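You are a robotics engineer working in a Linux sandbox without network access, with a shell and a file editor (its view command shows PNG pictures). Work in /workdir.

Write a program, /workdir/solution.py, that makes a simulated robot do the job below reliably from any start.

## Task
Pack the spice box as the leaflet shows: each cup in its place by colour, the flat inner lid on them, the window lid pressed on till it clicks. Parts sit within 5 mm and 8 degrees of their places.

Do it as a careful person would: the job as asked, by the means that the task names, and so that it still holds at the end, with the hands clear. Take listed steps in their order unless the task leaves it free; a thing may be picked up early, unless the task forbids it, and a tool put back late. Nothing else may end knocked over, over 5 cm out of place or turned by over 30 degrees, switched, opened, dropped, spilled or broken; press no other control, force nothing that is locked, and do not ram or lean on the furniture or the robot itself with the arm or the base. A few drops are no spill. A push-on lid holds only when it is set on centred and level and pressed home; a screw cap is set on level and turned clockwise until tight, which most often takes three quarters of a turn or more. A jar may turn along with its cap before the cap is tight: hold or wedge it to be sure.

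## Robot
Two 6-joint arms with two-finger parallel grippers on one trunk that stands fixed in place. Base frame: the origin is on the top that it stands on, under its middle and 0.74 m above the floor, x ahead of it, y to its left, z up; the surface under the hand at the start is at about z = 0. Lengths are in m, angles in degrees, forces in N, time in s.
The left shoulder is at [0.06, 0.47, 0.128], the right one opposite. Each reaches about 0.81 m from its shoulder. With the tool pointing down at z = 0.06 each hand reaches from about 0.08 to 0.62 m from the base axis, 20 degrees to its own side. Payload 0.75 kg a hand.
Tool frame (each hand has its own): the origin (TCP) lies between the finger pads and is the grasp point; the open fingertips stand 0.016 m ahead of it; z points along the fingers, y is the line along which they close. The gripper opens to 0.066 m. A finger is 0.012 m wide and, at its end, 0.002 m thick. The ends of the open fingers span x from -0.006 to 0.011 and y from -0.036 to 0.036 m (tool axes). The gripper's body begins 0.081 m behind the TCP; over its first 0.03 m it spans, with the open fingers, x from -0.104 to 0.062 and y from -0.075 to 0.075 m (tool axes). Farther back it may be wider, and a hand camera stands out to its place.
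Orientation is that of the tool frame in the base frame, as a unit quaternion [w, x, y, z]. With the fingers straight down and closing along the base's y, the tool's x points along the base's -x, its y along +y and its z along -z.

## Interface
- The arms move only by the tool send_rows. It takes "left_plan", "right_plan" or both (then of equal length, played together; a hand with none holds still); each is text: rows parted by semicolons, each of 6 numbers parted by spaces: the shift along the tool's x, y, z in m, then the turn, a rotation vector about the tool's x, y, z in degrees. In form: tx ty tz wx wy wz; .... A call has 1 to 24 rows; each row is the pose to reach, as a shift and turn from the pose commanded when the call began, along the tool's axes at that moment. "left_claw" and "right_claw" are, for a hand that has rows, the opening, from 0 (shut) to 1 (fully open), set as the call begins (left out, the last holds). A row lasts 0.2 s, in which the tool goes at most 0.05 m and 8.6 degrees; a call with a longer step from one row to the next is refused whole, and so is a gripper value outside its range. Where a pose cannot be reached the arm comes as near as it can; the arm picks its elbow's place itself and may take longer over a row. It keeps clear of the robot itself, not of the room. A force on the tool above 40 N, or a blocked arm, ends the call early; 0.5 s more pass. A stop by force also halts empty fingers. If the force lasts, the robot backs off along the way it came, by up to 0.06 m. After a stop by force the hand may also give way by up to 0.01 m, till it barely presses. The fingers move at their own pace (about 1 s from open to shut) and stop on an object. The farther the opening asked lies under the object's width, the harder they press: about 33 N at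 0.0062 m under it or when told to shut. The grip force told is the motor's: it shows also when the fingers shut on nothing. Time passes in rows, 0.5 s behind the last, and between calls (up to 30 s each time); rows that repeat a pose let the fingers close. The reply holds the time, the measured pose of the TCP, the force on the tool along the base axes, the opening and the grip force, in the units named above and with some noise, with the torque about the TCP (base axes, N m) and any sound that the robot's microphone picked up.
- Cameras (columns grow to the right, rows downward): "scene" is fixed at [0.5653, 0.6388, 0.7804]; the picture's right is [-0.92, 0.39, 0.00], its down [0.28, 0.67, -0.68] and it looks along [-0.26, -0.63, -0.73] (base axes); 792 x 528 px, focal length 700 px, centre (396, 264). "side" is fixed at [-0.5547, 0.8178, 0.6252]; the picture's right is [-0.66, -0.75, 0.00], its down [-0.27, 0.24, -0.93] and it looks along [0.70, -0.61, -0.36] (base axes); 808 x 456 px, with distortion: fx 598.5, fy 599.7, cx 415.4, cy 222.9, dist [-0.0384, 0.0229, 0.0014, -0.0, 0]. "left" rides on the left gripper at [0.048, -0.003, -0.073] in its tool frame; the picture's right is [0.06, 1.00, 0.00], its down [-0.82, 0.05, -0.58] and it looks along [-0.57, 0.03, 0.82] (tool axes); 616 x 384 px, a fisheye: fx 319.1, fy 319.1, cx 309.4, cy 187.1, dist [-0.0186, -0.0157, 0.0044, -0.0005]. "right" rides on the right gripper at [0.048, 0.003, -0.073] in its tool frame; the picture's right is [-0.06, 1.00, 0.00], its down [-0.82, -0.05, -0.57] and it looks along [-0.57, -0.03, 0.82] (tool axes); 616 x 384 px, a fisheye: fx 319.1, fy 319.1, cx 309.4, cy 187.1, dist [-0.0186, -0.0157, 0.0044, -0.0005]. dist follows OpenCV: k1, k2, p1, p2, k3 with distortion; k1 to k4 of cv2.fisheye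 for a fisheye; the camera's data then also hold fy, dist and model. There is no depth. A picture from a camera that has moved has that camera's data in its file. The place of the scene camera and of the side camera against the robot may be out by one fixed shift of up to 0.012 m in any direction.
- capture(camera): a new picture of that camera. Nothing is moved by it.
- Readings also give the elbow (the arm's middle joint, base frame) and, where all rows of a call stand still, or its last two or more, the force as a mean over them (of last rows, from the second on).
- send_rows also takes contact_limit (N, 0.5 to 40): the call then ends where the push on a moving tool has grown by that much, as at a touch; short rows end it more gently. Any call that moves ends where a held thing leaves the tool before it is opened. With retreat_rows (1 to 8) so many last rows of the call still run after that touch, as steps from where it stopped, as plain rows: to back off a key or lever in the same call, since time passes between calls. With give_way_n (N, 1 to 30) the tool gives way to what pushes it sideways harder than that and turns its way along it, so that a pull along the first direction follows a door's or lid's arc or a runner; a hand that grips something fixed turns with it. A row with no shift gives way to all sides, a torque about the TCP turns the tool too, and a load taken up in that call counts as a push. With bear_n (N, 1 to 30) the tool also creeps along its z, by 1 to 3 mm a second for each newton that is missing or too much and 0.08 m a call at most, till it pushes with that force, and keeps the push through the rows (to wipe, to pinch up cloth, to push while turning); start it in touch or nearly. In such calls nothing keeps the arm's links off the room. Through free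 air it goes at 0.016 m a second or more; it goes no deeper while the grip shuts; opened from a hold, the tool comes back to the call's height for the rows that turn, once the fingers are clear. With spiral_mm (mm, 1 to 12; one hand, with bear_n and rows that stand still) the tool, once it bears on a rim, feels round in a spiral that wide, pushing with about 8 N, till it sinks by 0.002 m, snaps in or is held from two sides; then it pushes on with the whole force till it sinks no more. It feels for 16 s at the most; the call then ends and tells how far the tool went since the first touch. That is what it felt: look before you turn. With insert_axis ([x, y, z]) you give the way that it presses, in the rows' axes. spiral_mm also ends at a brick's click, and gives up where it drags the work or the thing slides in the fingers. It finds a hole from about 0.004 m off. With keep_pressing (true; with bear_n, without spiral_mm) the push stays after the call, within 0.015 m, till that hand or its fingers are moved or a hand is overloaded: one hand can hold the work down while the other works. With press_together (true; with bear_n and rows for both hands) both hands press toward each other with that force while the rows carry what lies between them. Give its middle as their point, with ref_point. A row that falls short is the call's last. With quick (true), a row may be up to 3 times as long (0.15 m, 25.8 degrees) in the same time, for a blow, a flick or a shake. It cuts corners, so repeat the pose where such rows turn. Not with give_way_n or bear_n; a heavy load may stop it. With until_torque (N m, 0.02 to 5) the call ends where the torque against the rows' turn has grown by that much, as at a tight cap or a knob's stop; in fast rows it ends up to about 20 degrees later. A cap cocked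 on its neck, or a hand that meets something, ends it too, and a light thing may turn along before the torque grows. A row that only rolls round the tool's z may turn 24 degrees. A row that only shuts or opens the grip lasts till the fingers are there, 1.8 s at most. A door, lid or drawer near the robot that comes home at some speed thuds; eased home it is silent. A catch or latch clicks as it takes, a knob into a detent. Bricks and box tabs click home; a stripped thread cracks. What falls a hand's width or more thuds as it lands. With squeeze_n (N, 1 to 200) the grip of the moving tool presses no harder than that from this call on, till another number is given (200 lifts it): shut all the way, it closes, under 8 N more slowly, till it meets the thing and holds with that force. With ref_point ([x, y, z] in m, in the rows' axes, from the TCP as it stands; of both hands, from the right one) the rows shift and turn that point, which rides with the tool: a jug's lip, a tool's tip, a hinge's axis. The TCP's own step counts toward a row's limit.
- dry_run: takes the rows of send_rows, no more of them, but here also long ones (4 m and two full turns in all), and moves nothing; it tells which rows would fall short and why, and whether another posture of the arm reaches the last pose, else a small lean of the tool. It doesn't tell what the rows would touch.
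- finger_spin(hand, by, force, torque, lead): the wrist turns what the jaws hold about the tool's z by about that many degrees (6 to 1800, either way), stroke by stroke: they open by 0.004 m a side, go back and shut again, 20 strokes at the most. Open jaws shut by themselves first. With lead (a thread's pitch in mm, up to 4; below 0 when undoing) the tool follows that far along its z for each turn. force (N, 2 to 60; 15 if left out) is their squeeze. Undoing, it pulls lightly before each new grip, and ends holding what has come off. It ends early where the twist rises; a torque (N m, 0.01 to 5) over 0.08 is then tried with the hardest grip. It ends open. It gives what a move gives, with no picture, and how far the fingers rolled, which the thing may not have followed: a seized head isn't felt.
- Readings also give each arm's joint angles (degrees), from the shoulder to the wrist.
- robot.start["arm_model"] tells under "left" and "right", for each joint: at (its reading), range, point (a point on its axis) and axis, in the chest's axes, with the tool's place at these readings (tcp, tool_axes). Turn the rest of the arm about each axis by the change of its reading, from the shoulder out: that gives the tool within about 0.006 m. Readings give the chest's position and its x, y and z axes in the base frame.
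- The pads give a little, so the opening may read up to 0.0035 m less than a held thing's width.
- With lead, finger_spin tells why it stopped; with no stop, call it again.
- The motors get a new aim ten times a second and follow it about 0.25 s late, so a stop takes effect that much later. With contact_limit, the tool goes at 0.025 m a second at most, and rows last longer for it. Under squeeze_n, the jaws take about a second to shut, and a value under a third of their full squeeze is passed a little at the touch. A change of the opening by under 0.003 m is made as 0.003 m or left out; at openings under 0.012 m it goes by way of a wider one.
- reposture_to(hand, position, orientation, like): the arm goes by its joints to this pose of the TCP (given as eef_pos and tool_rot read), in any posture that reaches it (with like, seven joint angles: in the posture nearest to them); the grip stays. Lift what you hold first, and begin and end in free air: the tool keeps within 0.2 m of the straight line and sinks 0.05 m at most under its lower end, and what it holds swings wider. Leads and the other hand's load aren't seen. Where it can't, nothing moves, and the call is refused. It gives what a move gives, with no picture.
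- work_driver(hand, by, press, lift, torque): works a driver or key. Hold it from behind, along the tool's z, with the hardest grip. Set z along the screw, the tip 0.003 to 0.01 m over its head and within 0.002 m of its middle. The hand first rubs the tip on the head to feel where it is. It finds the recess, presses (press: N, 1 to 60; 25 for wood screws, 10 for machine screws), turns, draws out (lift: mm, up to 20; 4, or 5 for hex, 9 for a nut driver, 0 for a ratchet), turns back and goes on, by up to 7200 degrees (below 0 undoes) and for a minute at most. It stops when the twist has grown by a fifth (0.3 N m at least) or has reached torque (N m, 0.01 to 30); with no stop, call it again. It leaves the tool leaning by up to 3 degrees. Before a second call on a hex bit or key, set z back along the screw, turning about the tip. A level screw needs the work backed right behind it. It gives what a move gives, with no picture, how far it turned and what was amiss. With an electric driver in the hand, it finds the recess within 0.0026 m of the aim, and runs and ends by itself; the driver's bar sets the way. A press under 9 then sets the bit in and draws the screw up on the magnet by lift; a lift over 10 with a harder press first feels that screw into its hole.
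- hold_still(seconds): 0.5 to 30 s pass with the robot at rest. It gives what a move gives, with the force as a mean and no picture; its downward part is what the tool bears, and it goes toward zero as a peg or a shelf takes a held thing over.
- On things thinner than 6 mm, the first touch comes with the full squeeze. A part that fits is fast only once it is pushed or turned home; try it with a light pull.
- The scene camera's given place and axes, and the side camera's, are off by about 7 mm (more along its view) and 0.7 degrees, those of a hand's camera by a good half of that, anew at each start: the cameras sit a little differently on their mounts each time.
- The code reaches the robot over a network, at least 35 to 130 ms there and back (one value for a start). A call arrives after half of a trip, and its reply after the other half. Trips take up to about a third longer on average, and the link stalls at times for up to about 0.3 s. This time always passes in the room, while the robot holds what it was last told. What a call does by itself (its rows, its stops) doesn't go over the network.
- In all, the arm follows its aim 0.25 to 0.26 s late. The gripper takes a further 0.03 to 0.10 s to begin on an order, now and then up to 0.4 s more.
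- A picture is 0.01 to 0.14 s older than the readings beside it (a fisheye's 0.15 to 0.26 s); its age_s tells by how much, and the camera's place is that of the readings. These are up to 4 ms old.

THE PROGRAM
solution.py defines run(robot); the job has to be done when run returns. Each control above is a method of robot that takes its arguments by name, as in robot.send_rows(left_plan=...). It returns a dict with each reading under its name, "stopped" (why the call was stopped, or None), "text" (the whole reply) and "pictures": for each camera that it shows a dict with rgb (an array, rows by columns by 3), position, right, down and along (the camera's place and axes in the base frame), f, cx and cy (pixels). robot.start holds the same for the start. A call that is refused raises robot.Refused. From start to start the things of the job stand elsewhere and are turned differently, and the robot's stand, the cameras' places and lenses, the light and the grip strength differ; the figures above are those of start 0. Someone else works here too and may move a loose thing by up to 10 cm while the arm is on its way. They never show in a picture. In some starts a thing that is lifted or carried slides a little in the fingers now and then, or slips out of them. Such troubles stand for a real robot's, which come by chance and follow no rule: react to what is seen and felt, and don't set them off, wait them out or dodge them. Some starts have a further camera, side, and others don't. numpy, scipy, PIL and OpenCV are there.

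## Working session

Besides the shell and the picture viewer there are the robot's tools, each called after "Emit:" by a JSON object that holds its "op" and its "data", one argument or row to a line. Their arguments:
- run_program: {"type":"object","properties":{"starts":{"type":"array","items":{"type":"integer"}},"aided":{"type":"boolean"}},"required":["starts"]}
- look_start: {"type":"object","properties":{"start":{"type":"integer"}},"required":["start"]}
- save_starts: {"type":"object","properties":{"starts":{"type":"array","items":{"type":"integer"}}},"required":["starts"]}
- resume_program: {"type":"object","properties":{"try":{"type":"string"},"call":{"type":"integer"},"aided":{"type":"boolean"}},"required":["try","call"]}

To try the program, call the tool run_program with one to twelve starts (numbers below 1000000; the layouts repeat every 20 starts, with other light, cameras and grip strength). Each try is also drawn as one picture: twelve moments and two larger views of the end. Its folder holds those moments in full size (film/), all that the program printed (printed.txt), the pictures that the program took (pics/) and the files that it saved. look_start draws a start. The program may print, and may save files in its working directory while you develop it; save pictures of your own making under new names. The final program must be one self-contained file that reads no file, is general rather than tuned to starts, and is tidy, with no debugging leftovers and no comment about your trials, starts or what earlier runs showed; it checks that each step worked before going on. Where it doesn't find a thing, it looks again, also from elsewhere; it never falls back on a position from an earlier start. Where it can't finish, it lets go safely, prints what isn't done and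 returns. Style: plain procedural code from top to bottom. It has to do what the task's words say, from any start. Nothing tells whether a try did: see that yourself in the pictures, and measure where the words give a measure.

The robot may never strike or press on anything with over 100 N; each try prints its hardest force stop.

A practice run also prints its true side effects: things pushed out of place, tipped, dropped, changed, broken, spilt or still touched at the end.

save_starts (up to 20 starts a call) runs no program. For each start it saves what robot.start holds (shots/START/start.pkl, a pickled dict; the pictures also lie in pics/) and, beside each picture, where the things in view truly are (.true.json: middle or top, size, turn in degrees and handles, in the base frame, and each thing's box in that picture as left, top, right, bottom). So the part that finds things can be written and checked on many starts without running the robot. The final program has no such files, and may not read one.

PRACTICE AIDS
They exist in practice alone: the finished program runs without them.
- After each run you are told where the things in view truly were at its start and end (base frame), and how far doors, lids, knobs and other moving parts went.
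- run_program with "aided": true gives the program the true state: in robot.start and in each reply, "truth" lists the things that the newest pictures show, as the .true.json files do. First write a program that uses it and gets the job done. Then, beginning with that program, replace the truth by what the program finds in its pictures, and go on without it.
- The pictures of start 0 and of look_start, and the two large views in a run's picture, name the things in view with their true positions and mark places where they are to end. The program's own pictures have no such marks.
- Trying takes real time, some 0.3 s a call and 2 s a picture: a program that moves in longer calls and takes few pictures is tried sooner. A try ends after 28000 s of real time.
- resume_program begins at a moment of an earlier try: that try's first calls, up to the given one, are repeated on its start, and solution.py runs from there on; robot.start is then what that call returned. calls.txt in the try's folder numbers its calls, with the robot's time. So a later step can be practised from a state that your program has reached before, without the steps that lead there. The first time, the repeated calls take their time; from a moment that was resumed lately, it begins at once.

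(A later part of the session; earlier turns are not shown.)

```bash
cd /workdir && cat build.sh && wc -l src/* && ls runs | tail -30
```

```text
#!/bin/bash
# usage: build.sh [extra files appended]
cd /workdir; cat src/[0-8]*.py > tmp/core.py; cat src/[0-8]*.py "$@" > solution.py; python3 -m py_compile solution.py
   82 src/10_head.py
  119 src/20_arm.py
  241 src/30_eye.py
   96 src/35_outline.py
  136 src/40_move.py
  195 src/50_find.py
  289 src/60_hold.py
  224 src/70_task.py
 1382 total
005_start8
006_start0
006_start2
007_start0
007_start5
008_start0
009_start0
010_start1
010_start2
011_start12
011_start13
011_start3
011_start4
011_start5
011_start6
011_start8
011_start9
012_start10
012_start11
012_start14
012_start15
012_start16
012_start7
013_start17
013_start18
013_start19
013_start20
013_start27
014_start7
014_start9
```

```bash
cd /workdir && cat src/10_head.py src/20_arm.py
```

```text
"""Pack the spice box: seven cups as the leaflet shows them, the inner lid, the window lid.

Everything in the job is round, so the hand cameras find each thing by its rims. The same rims
calibrate the arms. A hand's pose is that of the point between its fingertips; a thing's place is
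the middle of its top. Lengths are in metres, angles in radians.
"""
import cv2
import numpy as np
from scipy.ndimage import gaussian_filter1d, maximum_filter
from scipy.optimize import least_squares, linear_sum_assignment
from scipy.spatial.transform import Rotation

DEG = np.pi / 180
UP = np.array([0.0, 0.0, 1.0])
YAWS = np.arange(-180, 180, 2) * DEG

# The robot. Points of the hand are in its own axes, from between the fingertips.
JOINTS = [0, 1, 3, 4, 5, 6]
FULL_OPENING = 0.066
TIPS = np.array([0.0025, 0.0, 0.016])
ARM_LENGTH, HAND_LENGTH, WRIST_REACH = 0.606, 0.216, (0.2, 0.568)
HAND_BODY = np.array([[x, y, z] for z in (-0.097, -0.15) for x, y in
                      ((-0.104, -0.03), (-0.104, 0.03), (0.062, -0.03), (0.062, 0.03), (0, -0.075), (0, 0.075))])
FINGER_EDGES = [((-0.0254, 0.0058, -0.056), (-0.0065, 0.0004, -0.004), 14),
                ((-0.0035, 0.0, 0.0), (0.0035, 0.0, 0.0), 6),
                ((0.0056, 0.0032, -0.003), (0.0122, 0.0178, -0.036), 12)]
FINGER_OUTLINE = np.array([[-0.036, 0.009, -0.086], [-0.005, 0.0, 0.0], [0.005, 0.0, 0.0], [0.005, 0.002, 0.0],
                           [0.0135, 0.021, -0.043], [0.0135, 0.2, -0.043], [-0.036, 0.2, -0.086]])
# A finger's half width and thickness at its end, and how they grow along it.
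FINGER_END, FINGER_TAPER = np.array([0.005, 0.002]), np.array([0.36, 0.44])
# How far the joints, the arm's foot and the hand may be from where the motors read them.
ERROR_SPREAD = np.r_[np.array([1, 0.7, 0.7, 3, 3, 3]) * DEG, [0.006] * 3, [0.003] * 3, [0.3 * DEG] * 3]
# By how much a command has to lead each joint: when it turns backward, and when it turns forward.
JOINT_LEAD = np.array([[-0.18, -1.55, -1.0, -0.15, -0.25, -0.2], [0.18, -0.3, 0.0, 0.2, 0.25, 0.15]]) * DEG
# The least turn that a joint makes reliably, and how far such a turn may miss.
JOINT_STEP = np.array([0.15, 0.15, 0.2, 0.2, 0.2, 0.3]) * DEG
JOINT_SCATTER = 0.12 * DEG

# The things. A ring is (radius, height from the thing's top, how it looks, from where it shows: in degrees outward
# from straight above). "match" is the share of the rings in sight that has to be found in a picture.
# A thing is gripped where it is "width" wide, with the fingertips "depth" below its top.
# "tilts" are angles, in degrees, at which it may come to rest after a fall.
CUP = {"rings": [(0.0274, 0.0, "rim", 0)], "match": 0.62, "radius": 0.028, "foot": 0.026, "height": 0.036,
       "width": 0.056, "depth": 0.008, "squeeze": 20, "window": 0.0,
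       "tilts": [0, 15, 30, 45, 60, 75, 120, 180] + [87] * 6}
BOX = {"rings": [(0.088, 0.0, "either", 0)], "match": 0.7, "radius": 0.0895, "height": 0.048,
       "inside": 0.087, "floor": 0.003}
INNER_LID = {"rings": [(0.0814, -0.0128, "rise", 0), (0.0855, -0.0128, "fall", 0), (0.0106, -0.0002, "fall", 0)],
             "match": 0.55, "radius": 0.0855, "height": 0.0165, "width": 0.0214, "depth": 0.008, "squeeze": 200,
             "window": 0.079, "seat": 0.0555, "tilts": range(36)}
WINDOW_LID = {"rings": [(0.0677, -0.0218, "rise", 0), (0.0756, -0.0218, "fall", 0), (0.0909, -0.0352, "fall", 48),
                        (0.0157, -0.0014, "rise", -90), (0.0156, -0.0108, "rise", 90)],
              "match": 0.5, "radius": 0.093, "height": 0.049, "width": 0.032, "depth": 0.014, "squeeze": 200,
              "window": 0.065, "seat": 0.086, "tilts": range(36)}
SHAPES = {"box": BOX, "inner lid": INNER_LID, "window lid": WINDOW_LID}
RIM_WIDTH = 0.0012
# The rounds in which the outline of a fallen thing is sought, from afar and from close by, and the score it needs.
WIDE_SEARCH = ((4, 12, 1500), (3, 16, 500), (2, 20, 150), (2, 24, 60), (1, 24, 30), (1, 32, 1))
CLOSE_SEARCH = ((4, 20, 100), (2, 32, 40), (2, 32, 20), (1, 40, 10), (1, 40, 10), (0, 48, 10), (0, 48, 1))
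OUTLINE_MATCH = 0.15
TRAY_FLOOR, TRAY_MARGIN, BOARD_TOP = 0.004, 0.07, 0.008
# The most that a hand is tilted from upright.
MOST_TILT = 50 * DEG
# The heights at which empty fingertips and the foot of a carried cup clear what stands on the table.
TRAVEL_HEIGHT, CARRY_HEIGHT = 0.1, 0.06

# The places in the box, in steps of PITCH: the middle one, then clockwise from the far side.
PATTERN = np.array([[0, 0, 0]] + [[np.cos(k * np.pi / 3), -np.sin(k * np.pi / 3), 0] for k in range(6)])
PITCH = 0.0585
FILLING_ORDER = (1, 2, 6, 3, 5, 4, 0)

# The spices' colours as (log red/green, log green/blue, log brightness).
SPICES = {"turmeric": (0.22, 1.3, 4.8), "chilli": (1.15, 0.23, 4.25), "cardamom": (-0.24, 0.66, 4.6),
          "urad": (-0.01, 0.08, 5.15), "mustard": (0.07, 0.02, 3.7), "masoor": (0.57, 0.65, 4.75),
          "cumin": (0.26, 0.4, 4.4)}
COLOUR_SPREAD = np.array([0.05, 0.05, 0.35]) + np.abs(list(SPICES.values())) * [0.05, 0.12, 0]

# The leaflet leans back, facing the robot. Its axes: up the page, to the left, out of the page.
# Its sides are measured from the middle of its diagram.
LEAFLET_AXES = Rotation.from_euler("y", -60 * DEG).as_matrix()
LEAFLET_SIDES = (-0.31, 0.14)
DIAGRAM = {"rings": [(0.13, 0.0, "rise", 0)], "match": 0.7, "radius": 0.13, "pitch": 0.084}


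# ---------------------------------------------------------------- geometry

def unit(v):
    return v / np.linalg.norm(v, axis=-1, keepdims=True)


def rot(vector):
    return cv2.Rodrigues(np.asarray(vector, float))[0]


def turn_between(start, end):
    return Rotation.from_matrix(end @ start.T).as_rotvec()


def tilting(start, end):
    """The least turn that takes one direction to another."""
    return rot(np.cross(start, end) / np.sinc(np.arccos(np.clip(start @ end, -1, 1)) / np.pi))


def squared_up(matrix):
    return Rotation.from_matrix(matrix).as_matrix()


def heading(angle):
    return np.stack([np.cos(angle), np.sin(angle), np.zeros_like(angle)], -1)


def bearing(v):
    return np.arctan2(v[1], v[0])


def wrapped(angle):
    return (angle + np.pi) % (2 * np.pi) - np.pi


def at_height(point, z):
    return np.array([point[0], point[1], z])


def apart(a, b):
    """Distance as seen from above."""
    return np.linalg.norm(np.asarray(a)[..., :2] - np.asarray(b)[..., :2], axis=-1)


def pointing_down(yaw, lean=0.0):
    """Axes of a hand whose camera faces yaw, with the fingertips leaning that way by lean."""
    return rot(UP * yaw) @ rot([0.0, np.pi - lean, 0.0])


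# ---------------------------------------------------------------- the arms

def read_pose(arm, q):
    """The hand's pose at joint angles q as the motors read it, and its Jacobian."""
    turn, shift, axes, points = np.eye(3), arm["chest"], [], []
    for axis, point, angle in zip(arm["axes"], arm["points"], q - arm["zero"]):
        axes.append(turn @ axis)
        points.append(turn @ point + shift)
        turn = turn @ rot(axis * angle)
        shift = points[-1] - turn @ point
    place = turn @ arm["tips"] + shift
    jacobian = np.hstack([np.cross(axes, place - np.array(points)), axes]).T
    return place, turn @ arm["tool"], jacobian


def error_basis(axes, jacobian):
    """How each of an arm's errors shifts and turns its hand."""
    eye, zero = np.eye(3), np.zeros((3, 3))
    return np.hstack([jacobian, np.block([[eye, axes, zero], [zero, zero, axes]])])


def true_pose(arm, q=None):
    place, axes, jacobian = read_pose(arm, arm["q"] if q is None else q)
    twist = error_basis(axes, jacobian) @ arm["errors"]
    return place + twist[:3], rot(twist[3:]) @ axes, jacobian


def joints_for(arm, place, axes, q, model=true_pose):
    """Joint angles near q for a pose, and by how much they miss it."""
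    for _ in range(40):
        now, now_axes, jacobian = model(arm, q)
        miss = np.r_[place - now, turn_between(now_axes, axes)]
        if np.linalg.norm(miss) < 1e-5:
            break
        step = np.linalg.solve(jacobian.T @ jacobian + 1e-5 * np.eye(6), jacobian.T @ miss)
        q = q + step / max(1.0, np.abs(step).max() / 0.3)
    return q, np.linalg.norm(miss)


def camera_axes(picture):
    return squared_up(np.stack([picture["right"], picture["down"], picture["along"]], 1))


def new_arm(robot, name):
    start, model = robot.start, robot.start["arm_model"][name]
    tool = squared_up(np.array(model["tool_axes"]).T)
    arm = {"robot": robot, "name": name, "tool": tool, "tips": model["tcp"] + tool @ TIPS,
           "chest": np.array(start[name + "_eef_pos"]) - model["tcp"],
           "axes": unit(np.array(model["axis"])[JOINTS]), "points": np.array(model["point"])[JOINTS],
           "zero": np.array(model["at"])[JOINTS] * DEG, "range": np.array(model["range"])[JOINTS] * DEG,
           "errors": np.zeros(len(ERROR_SPREAD)), "lead": JOINT_LEAD.copy(),
           "opening": start[name + "_opening"], "held": None, "heard": ""}
    arm["q"] = arm["command"] = arm["zero"]
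    arm["shoulder"] = arm["chest"] + arm["points"][1]
    place, axes, _ = read_pose(arm, arm["q"])
    picture = start["pictures"].get(name) or robot.capture(camera=name)["pictures"][name]
    arm["lens"] = {key: picture[key] for key in ("f", "fy", "cx", "cy", "dist")}
    arm["read mount"] = arm["mount"] = (axes.T @ (picture["position"] - place), axes.T @ camera_axes(picture))
    return arm


def take_reading(arm, reply):
    w, x, y, z = reply[arm["name"] + "_tool_rot"]
    axes = Rotation.from_quat([x, y, z, w]).as_matrix()
    place = reply[arm["name"] + "_eef_pos"] + axes @ TIPS
    rough = np.array(reply[arm["name"] + "_joint angles"])[JOINTS] * DEG
    arm["q"] = joints_for(arm, place, axes, rough, read_pose)[0]
    arm["opening"] = reply[arm["name"] + "_opening"]
```

```bash
cd /workdir && cat src/30_eye.py src/35_outline.py
```

```text
# ---------------------------------------------------------------- the hand cameras

def project(lens, points):
    """Fisheye pixels of points given in the camera's axes."""
    x, y, z = np.moveaxis(points, -1, 0)
    off_axis = np.sqrt(x * x + y * y) + 1e-9
    angle = np.arctan2(off_axis, z)
    scale = angle * np.polyval(np.r_[lens["dist"][::-1], 1.0], np.minimum(angle * angle, 2.5)) / off_axis
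    return np.stack([lens["f"] * scale * x + lens["cx"], lens["fy"] * scale * y + lens["cy"]], -1)


def pixels(view, points):
    return project(view["arm"]["lens"], (points - view["eye"]) @ view["eye axes"])


def sample(image, where):
    return cv2.remap(image, where.astype(np.float32), None, cv2.INTER_LINEAR, borderMode=cv2.BORDER_REPLICATE)


def clear_of_fingers(arm, size):
    """1 where a picture shows the room, 0 on the fingers and outside the lens."""
    mask = np.zeros(size, np.uint8)
    lens = arm["lens"]
    cv2.circle(mask, (int(lens["cx"]), int(lens["cy"])), int(1.04 * lens["f"]), 1, -1)
    outline = np.linspace(FINGER_OUTLINE, np.roll(FINGER_OUTLINE, -1, 0), 12, axis=1).reshape(-1, 3)
    for side in (-1, 1):
        points = (outline + [0, arm["opening"] / 2, 0]) * [1, side, 1]
        cv2.fillPoly(mask, [project(lens, (points - arm["mount"][0]) @ arm["mount"][1]).astype(np.int32)], 0)
    return cv2.erode(mask, np.ones((9, 9), np.uint8), borderValue=0).astype(np.float32)


def place_view(view):
    """Work out where a picture was taken from, by the latest calibration."""
    arm = view["arm"]
    view["hand"], view["hand axes"], _ = true_pose(arm, view["q"])
    view["eye"] = view["hand"] + view["hand axes"] @ arm["mount"][0]
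    view["eye axes"] = view["hand axes"] @ arm["mount"][1]
    return view


def look(arm):
    """Take a picture. Its darkest channel is kept as "steel": bare metal is bright there, colours are dark."""
    picture = arm["robot"].capture(camera=arm["name"])["pictures"][arm["name"]]
    axes = camera_axes(picture) @ arm["read mount"][1].T
    q = joints_for(arm, read_pose(arm, arm["q"])[0], axes, arm["q"], read_pose)[0]
    rgb = cv2.GaussianBlur(np.asarray(picture["rgb"], np.float32), (0, 0), 0.6)
    return place_view({"arm": arm, "q": q, "rgb": rgb, "steel": rgb.min(2),
                       "clear": clear_of_fingers(arm, rgb.shape[:2])})


def find_line(image, where, along, kind, reach, width=0.0):
    """Search across each of some pixels for a line: its pixel, its normal and its strength.

    Going outward, brightness may "rise" or "fall" at the line, or do "either". A "rim" is a bright line
    from afar, and a band of some width with an edge on each side from close by.
    """
    along = unit(along)
    normal = np.stack([along[:, 1], -along[:, 0]], 1)
    steps = np.arange(-reach - 7, reach + 7.01, 0.2)
    inner = np.arange(35, len(steps) - 35)
    colours = np.mean([sample(image, (where + k * along)[:, None] + normal[:, None] * steps[:, None])
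                       for k in (-1.8, -0.6, 0.6, 1.8)], 0)
    if kind == "rim" and np.median(width) > 2.6:
        edge = np.linalg.norm(gaussian_filter1d(colours, 3.5, axis=1, order=1) * 5, axis=2) ** 0.5
        half = np.rint(np.minimum(np.hypot(width / 2, 0.8), 3.5) * 5).astype(int)[:, None]
        response = (np.take_along_axis(edge, inner - half, 1) + np.take_along_axis(edge, inner + half, 1)) ** 2 / 4
    else:
        slope = gaussian_filter1d(colours.min(2), 5, axis=1, order=1) * 5
        ridge = np.maximum(-np.gradient(slope, axis=1) * 7.5, 0)
        response = {"rim": ridge, "rise": slope, "fall": -slope, "either": np.hypot(slope, ridge)}[kind][:, inner]
    peaks = response * (response == maximum_filter(response, (1, 5)))
    best = 1 + (peaks * np.exp(-0.7 * (steps[inner] / reach) ** 2))[:, 1:-1].argmax(1)
    return where + normal * steps[inner[best]][:, None], normal, peaks[np.arange(len(best)), best]


def calibrate_mount(arm, views):
    """Find where the camera sits on the hand from the outline of the open fingers."""
    image = np.mean([view["rgb"].mean(2, keepdims=True) for view in views], 0).repeat(3, 2)
    one = np.vstack([np.linspace(a, b, n) for a, b, n in FINGER_EDGES]) + [0, arm["opening"] / 2, 0]
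    way = np.vstack([np.tile(np.subtract(b, a), (n, 1)) for a, b, n in FINGER_EDGES])
    points, ways = np.vstack([one, one * [1, -1, 1]]), np.vstack([way, way * [-1, 1, -1]])
    place, axes = arm["read mount"]

    def seen(x, what):
        return project(arm["lens"], (what - place - x[:3]) @ rot(x[3:]) @ axes)

    x = np.zeros(6)
    normal = find_line(image, seen(x, points), seen(x, points + 0.01 * ways) - seen(x, points), "rise", 1)[1]
    shifts = np.mgrid[-16:17, -12:13, -20:21].reshape(3, -1).T * 0.001
    soft = cv2.GaussianBlur(np.sqrt(image[..., 0]), (0, 0), 1.5)
    scores = []
    for some in np.array_split(shifts, 8):
        where = seen(x, points - some[:, None])
        scores.extend(np.tanh((sample(soft, where + 2 * normal) - sample(soft, where - 2 * normal)) / 2).mean(1))
    x[:3] = shifts[np.argmax(scores)]
    for reach in (4, 2):
        where = seen(x, points)
        found, normal, _ = find_line(image, where, seen(x, points + 0.01 * ways) - where, "rise", reach)
        fit = least_squares(lambda x: np.r_[((seen(x, points) - found) * normal).sum(1), x[3:] / 0.007], x,
                            x_scale=1e-3, loss="soft_l1", f_scale=0.5)
        x = fit.x
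    arm["mount"] = (place + x[:3], rot(x[3:]) @ axes)
    for view in views:
        place_view(view)["clear"] = clear_of_fingers(arm, soft.shape)
    return np.median(np.abs(fit.fun)) < 0.5


def ring_score(view, grid, cell, radius, kind):
    """For each point of a level grid, how well a ring about it shows in the picture."""
    where = pixels(view, grid)
    top = cv2.GaussianBlur(np.sqrt(sample(view["steel"], where)), (0, 0), 1.0)
    clear = sample(view["clear"], where)
    half = int(radius / cell + 3)
    v, u = np.mgrid[-half:half + 1, -half:half + 1]
    angle = np.arctan2(v, u)
    ring = np.exp(-2 * (np.hypot(u, v) - radius / cell) ** 2)

    def round_ring(image, weight):
        kernel = (ring * weight / ring.sum()).astype(np.float32)
        return cv2.filter2D(image, -1, kernel, borderType=cv2.BORDER_CONSTANT)

    def agreement(a, b, angle):
        weight = clear / (np.hypot(a, b) + 0.06)
        return round_ring(a * weight, np.cos(angle)) + round_ring(b * weight, np.sin(angle))

    x, y = cv2.Sobel(top, -1, 1, 0) / 8, cv2.Sobel(top, -1, 0, 1) / 8
    if kind == "rim":
        xx, yy, xy = (cv2.Sobel(top, -1, a, b) / 4 for a, b in ((2, 0), (0, 2), (1, 1)))
        size, bright = np.hypot(x, y) + 1e-6, 2 * (xx + yy < 0).astype(np.float32)
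        score = agreement((x * x - y * y) / size + bright * (yy - xx), 2 * x * y / size - bright * 2 * xy, 2 * angle)
    else:
        score = agreement(x, y, angle) * (1 if kind == "rise" else -1)
    return score / np.maximum(round_ring(clear, 1.0), 0.55)


def candidates(view, rings, near, span, depth, count):
    """The likeliest places of a level thing within span of near and within depth of its height."""
    height = max(view["eye"][2] - near[2], 0.06)
    widest = max(ring[0] for ring in rings)
    cell = max(1.5 * np.linalg.norm(view["eye"] - near) / view["arm"]["lens"]["f"], widest / 90, span / 180)
    steps = np.arange(-span - widest - 3 * cell, span + widest + 3 * cell, cell)
    grid = np.stack(np.broadcast_arrays(steps[None], steps[:, None], 0.0), -1) + near
    levels = int(round(depth * widest / (cell * height)))
    heights = np.arange(-levels, levels + 1) * cell * height / widest
    scores = np.array([np.mean([ring_score(view, grid + UP * (dz + z), cell, radius, kind)
                                for radius, z, kind, _ in rings], 0) for dz in heights])
    best = scores.max(0) * (apart(grid, near) <= span + cell)
    rows, columns = np.nonzero((best == maximum_filter(best, 7)) & (best > 0.15))
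    order = np.argsort(-best[rows, columns])[:count]
    return [grid[r, c] + UP * heights[scores[:, r, c].argmax()] for r, c in zip(rows[order], columns[order])]


def fit_rings(view, rings, centre, axis=UP, slack=(0.01, 3 * DEG), reaches=(4, 2.5, 2)):
    """Fit a thing's place and axis to its rings. slack tells how far height and axis may be from those given.

    "match" is the share of the rings in sight that lie on a line in the picture, "sight" the share in sight.
    """
    counts = [int(30 + 1100 * ring[0]) for ring in rings]
    angles = np.concatenate([np.linspace(0, 2 * np.pi, n, endpoint=False) for n in counts])
    radii, heights, kinds, slopes = (np.repeat(column, counts) for column in zip(*rings))
    upright = tilting(UP, axis)
    points = (heading(angles) * radii[:, None] + UP * heights[:, None]) @ upright.T
    onward = points + 1e-4 * heading(angles - np.pi / 2) @ upright.T
    outward = points + RIM_WIDTH * heading(angles) @ upright.T
    faces = (heading(angles) * np.sin(slopes * DEG)[:, None] + UP * np.cos(slopes * DEG)[:, None]) @ upright.T
    showing = np.sum(faces * (view["eye"] - centre - points), 1) > 0
    prior = 1 / np.array([0.02, 0.02, slack[0], slack[1], slack[1]]) ** 2

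    def seen(x, what=points):
        return pixels(view, centre + x[:3] + what @ rot([x[3], x[4], 0.0]).T)

    x = np.zeros(5)
    found, normal, strength = np.zeros((len(points), 2)), np.zeros((len(points), 2)), np.zeros(len(points))
    for reach in reaches:
        where = seen(x)
        along, across = unit(seen(x, onward) - where), seen(x, outward) - where
        width = np.abs(along[:, 0] * across[:, 1] - along[:, 1] * across[:, 0])
        clear = showing & (sample(view["clear"], where[None])[0] > 0.99)
        for kind in set(kinds):
            these = kinds == kind
            found[these], normal[these], strength[these] = find_line(view["rgb"], where[these], along[these], kind,
                                                                     reach, width[these])
        trust = clear * np.clip(strength / 3, 0, 1)
        for _ in range(4):
            where = seen(x)
            miss = ((found - where) * normal).sum(1)
            jacobian = np.stack([((seen(x + step) - where) * normal).sum(1) for step in np.eye(5) * 1e-5], 1) / 1e-5
            weighted = jacobian.T * trust / (1 + (4 * miss / reach) ** 2)
            x = x + np.linalg.solve(weighted @ jacobian + np.diag(prior), weighted @ miss - prior * x)
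    good = (trust > 0.25) & (np.abs(miss) < 0.8)
    return {"centre": centre + x[:3], "axis": rot([x[3], x[4], 0.0]) @ upright @ UP,
            "match": good.sum() / max(clear.sum(), 1), "sight": clear.sum() / max(showing.sum(), 1)}


def disc_colour(view, centre, radius, axes=np.eye(3)):
    """Median colour of a disc, or None if little of it is in sight."""
    k = np.arange(120)
    where = pixels(view, centre + (heading(2.4 * k) * radius * np.sqrt(k / 120)[:, None]) @ axes.T)[None]
    clear = sample(view["clear"], where)[0] > 0.5
    return np.median(sample(view["rgb"], where)[0][clear], 0) if clear.mean() > 0.3 else None


def calibrate_arms(arms, sightings):
    """Find the arms' errors that bring all sightings of each thing to one place, level and at its height."""
    sites = sorted({s["site"] for s in sightings if s["site"]})
    size = len(ERROR_SPREAD)
    prior = np.r_[np.tile(ERROR_SPREAD, len(arms)), np.full(2 * len(sites), 10.0)] ** -2.0
    x = np.r_[np.concatenate([arm["errors"] for arm in arms]), np.zeros(2 * len(sites))]
    for leeway in (1e4, 10, 4, 2, 2, 2):
        matrix, vector = np.diag(prior), -prior * x
        for s in sightings:
            first = size * [arm["name"] for arm in arms].index(s["arm"])
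            twist = s["basis"] @ x[first:first + size]
            lever, axis = s["vectors"] @ rot(twist[3:]).T
            miss = np.r_[UP * s["height"] - s["hand"] - twist[:3] - lever, -axis[:2]]
            jacobian = np.zeros((5, len(x)))
            jacobian[:3, first:first + size] = s["basis"][:3] + np.cross(s["basis"][3:].T, lever).T
            jacobian[3:, first:first + size] = np.cross(s["basis"][3:].T, axis).T[:2]
            weight = 1 / s["spread"] ** 2
            if s["site"]:
                k = size * len(arms) + 2 * sites.index(s["site"])
                miss[:2] += x[k:k + 2]
                jacobian[:2, k:k + 2] = -np.eye(2)
            else:
                weight[:2] = 0
            weighted = jacobian.T * weight / (1 + weight * miss ** 2 / leeway ** 2)
            matrix, vector = matrix + weighted @ jacobian, vector + weighted @ miss
        x = x + np.linalg.solve(matrix, vector)
    for k, arm in enumerate(arms):
        arm["errors"] = x[k * size:(k + 1) * size]


def sighting(view, fit, height, tilt_spread, site=None):
    """What calibrate_arms needs to know of a thing that was seen standing level at a known height."""
    hand, axes, jacobian = read_pose(view["arm"], view["q"])
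    vectors = np.array([fit["centre"] - view["hand"], fit["axis"]]) @ view["hand axes"] @ axes.T
    spread = 0.0007 + 0.015 * np.sum((fit["centre"] - view["eye"]) ** 2)
    return {"arm": view["arm"]["name"], "site": site, "hand": hand, "vectors": vectors, "height": height,
            "basis": error_basis(axes, jacobian), "spread": np.r_[[spread] * 3, [tilt_spread] * 2] / fit["sight"]}


# ---------------------------------------------------------------- things that lie askew

def edge_maps(view):
    """For each pixel and each of twelve directions, how surely a sharp edge runs that way."""
    v, u = np.mgrid[-7:8, -7:8]
    maps = []
    for angle in np.arange(12) * np.pi / 12:
        along, across = u * np.cos(angle) + v * np.sin(angle), v * np.cos(angle) - u * np.sin(angle)
        kernel = across * np.exp(-along ** 2 / 18 - across ** 2 / 1.5)
        slope = np.abs(cv2.filter2D(np.sqrt(view["rgb"]), -1, kernel / np.sum(kernel * across))).max(2)
        maps.append(slope - cv2.GaussianBlur(slope, (0, 0), 2.5))
    maps = np.maximum(np.dstack(maps), 1e-6)
    return np.tanh(maps / 0.05) * (maps / maps.max(2, keepdims=True)) ** 2


def widened(edges, reach):
    """Edge maps that forgive a miss of some pixels, and give nothing for clutter that runs every way."""
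    edges = cv2.dilate(edges, cv2.getStructuringElement(cv2.MORPH_ELLIPSE, (2 * reach + 1, 2 * reach + 1)))
    edges = cv2.GaussianBlur(edges, (0, 0), 0.6 + 0.4 * reach)
    return edges - edges.mean(2, keepdims=True)


def outline_of(shape, eye, middles, axes, count):
    """The lines by which a thing shows in each of many poses, each with a mask of its pieces that face the eye."""
    middles, axes, half = middles[:, None], axes[:, None], shape["height"] / 2
    above = np.sum((eye - middles) * axes, 2)
    beside = np.cross(axes, eye - middles)
    graze = np.arccos(np.minimum(shape["radius"] / np.linalg.norm(beside, axis=2), 1))
    beside = unit(beside)
    front = np.cross(beside, axes)

    def circle(radius, z, angles):
        return middles + axes * z + radius * (front * np.cos(angles)[..., None] + beside * np.sin(angles)[..., None])

    angles = np.linspace(-np.pi, np.pi, count + 1)
    near_side = np.abs(angles[1:] - np.pi / count) < graze
    if "foot" not in shape:
        return [(circle(radius, z + half, angles), above > 0.08) for radius, z, *_ in shape["rings"][:3]]
    sides = [np.linspace(circle(shape["radius"], half, angle)[:, 0], circle(shape["foot"], -half, angle)[:, 0],
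                         count // 4 + 1, axis=1) for angle in (graze, -graze)]
    return [(circle(shape["radius"], half, angles), near_side | (above > half)),
            (circle(shape["foot"], -half, angles), near_side | (above < -half)),
            *[(side, graze > 35 * DEG) for side in sides]]


def outline_scores(views, maps, shape, middles, axes, count):
    """How well a thing's outline lies on the edges in some pictures, for each of many poses."""
    sums = []
    for view, edges in zip(views, maps):
        for line, shown in outline_of(shape, view["eye"], middles, axes, count):
            where = pixels(view, line)
            step = np.diff(where, axis=1)
            spot = np.clip(np.rint(where[:, 1:] - step / 2), 0, np.array(edges.shape[1::-1]) - 1).astype(int)
            way = np.rint(np.arctan2(step[..., 1], step[..., 0]) * 12 / np.pi).astype(int) % 12
            length = shown * view["clear"][spot[..., 1], spot[..., 0]] * np.hypot(step[..., 0], step[..., 1])
            sums.append([np.sum(length * edges[spot[..., 1], spot[..., 0], way], 1), length.sum(1) + 15])
    found, length = np.reshape(sums, (len(views), -1, 2, len(middles))).sum(0).swapaxes(0, 1)
    return 0.7 * np.mean(found / length, 0) + 0.3 * np.min(found / length, 0)


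def resting_poses(shape, near, span):
    """Many poses, as middles and axes, in which a thing may have come to rest within span of near."""
    rng, count = np.random.default_rng(0), int(3e6 * span ** 2)
    tilts = rng.choice(shape["tilts"], count) * DEG
    axes = heading(rng.uniform(-np.pi, np.pi, count)) * np.sin(tilts)[:, None] + UP * np.cos(tilts)[:, None]
    middles = near + rng.uniform(-span, span, (count, 3))
    middles[:, 2] = (shape["radius"] * np.sin(tilts) + shape["height"] / 2 * np.abs(np.cos(tilts))
                     + np.maximum(rng.uniform(-0.1, 0.055, count), 0.003))
    return middles, axes


def best_pose(views, shape, middles, axes, taken, rounds):
    """Sift poses: keep the best ones that differ, try others near them, and so on. Returns score, middle and axis.

    Each round is (forgiven pixels, pieces to a circle, poses to keep). taken lists the middles of like things.
    """
    rng = np.random.default_rng(0)
    sharp = [edge_maps(view) for view in views]
    for reach, count, keep in rounds:
        parents = np.arange(max(len(middles), 1500 + 20 * keep)) % len(middles)
        scatter = 0.001 * (reach + 1) * rng.uniform(0.2, 1, (len(parents), 1))
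        scatter[:len(middles)] = 0
        middles = middles[parents] + scatter * rng.normal(size=(len(parents), 3))
        axes = unit(axes[parents] + 1.4 * scatter / shape["radius"] * rng.normal(size=(len(parents), 3)))
        maps = [widened(edges, reach) for edges in sharp]
        scores = np.concatenate([outline_scores(views, maps, shape, middles[k:k + 2000], axes[k:k + 2000], count)
                                 for k in range(0, len(middles), 2000)])
        for other in taken:
            scores[np.linalg.norm(middles - other, axis=1) < shape["height"]] = -1
        order = np.argsort(-scores)
        cells = np.rint(np.hstack([middles, axes * shape["radius"]])[order] / 0.015)
        kept = order[np.sort(np.unique(cells, axis=0, return_index=True)[1])[:keep]]
        middles, axes = middles[kept], axes[kept]
    return scores.max(), middles[0], axes[0]
```

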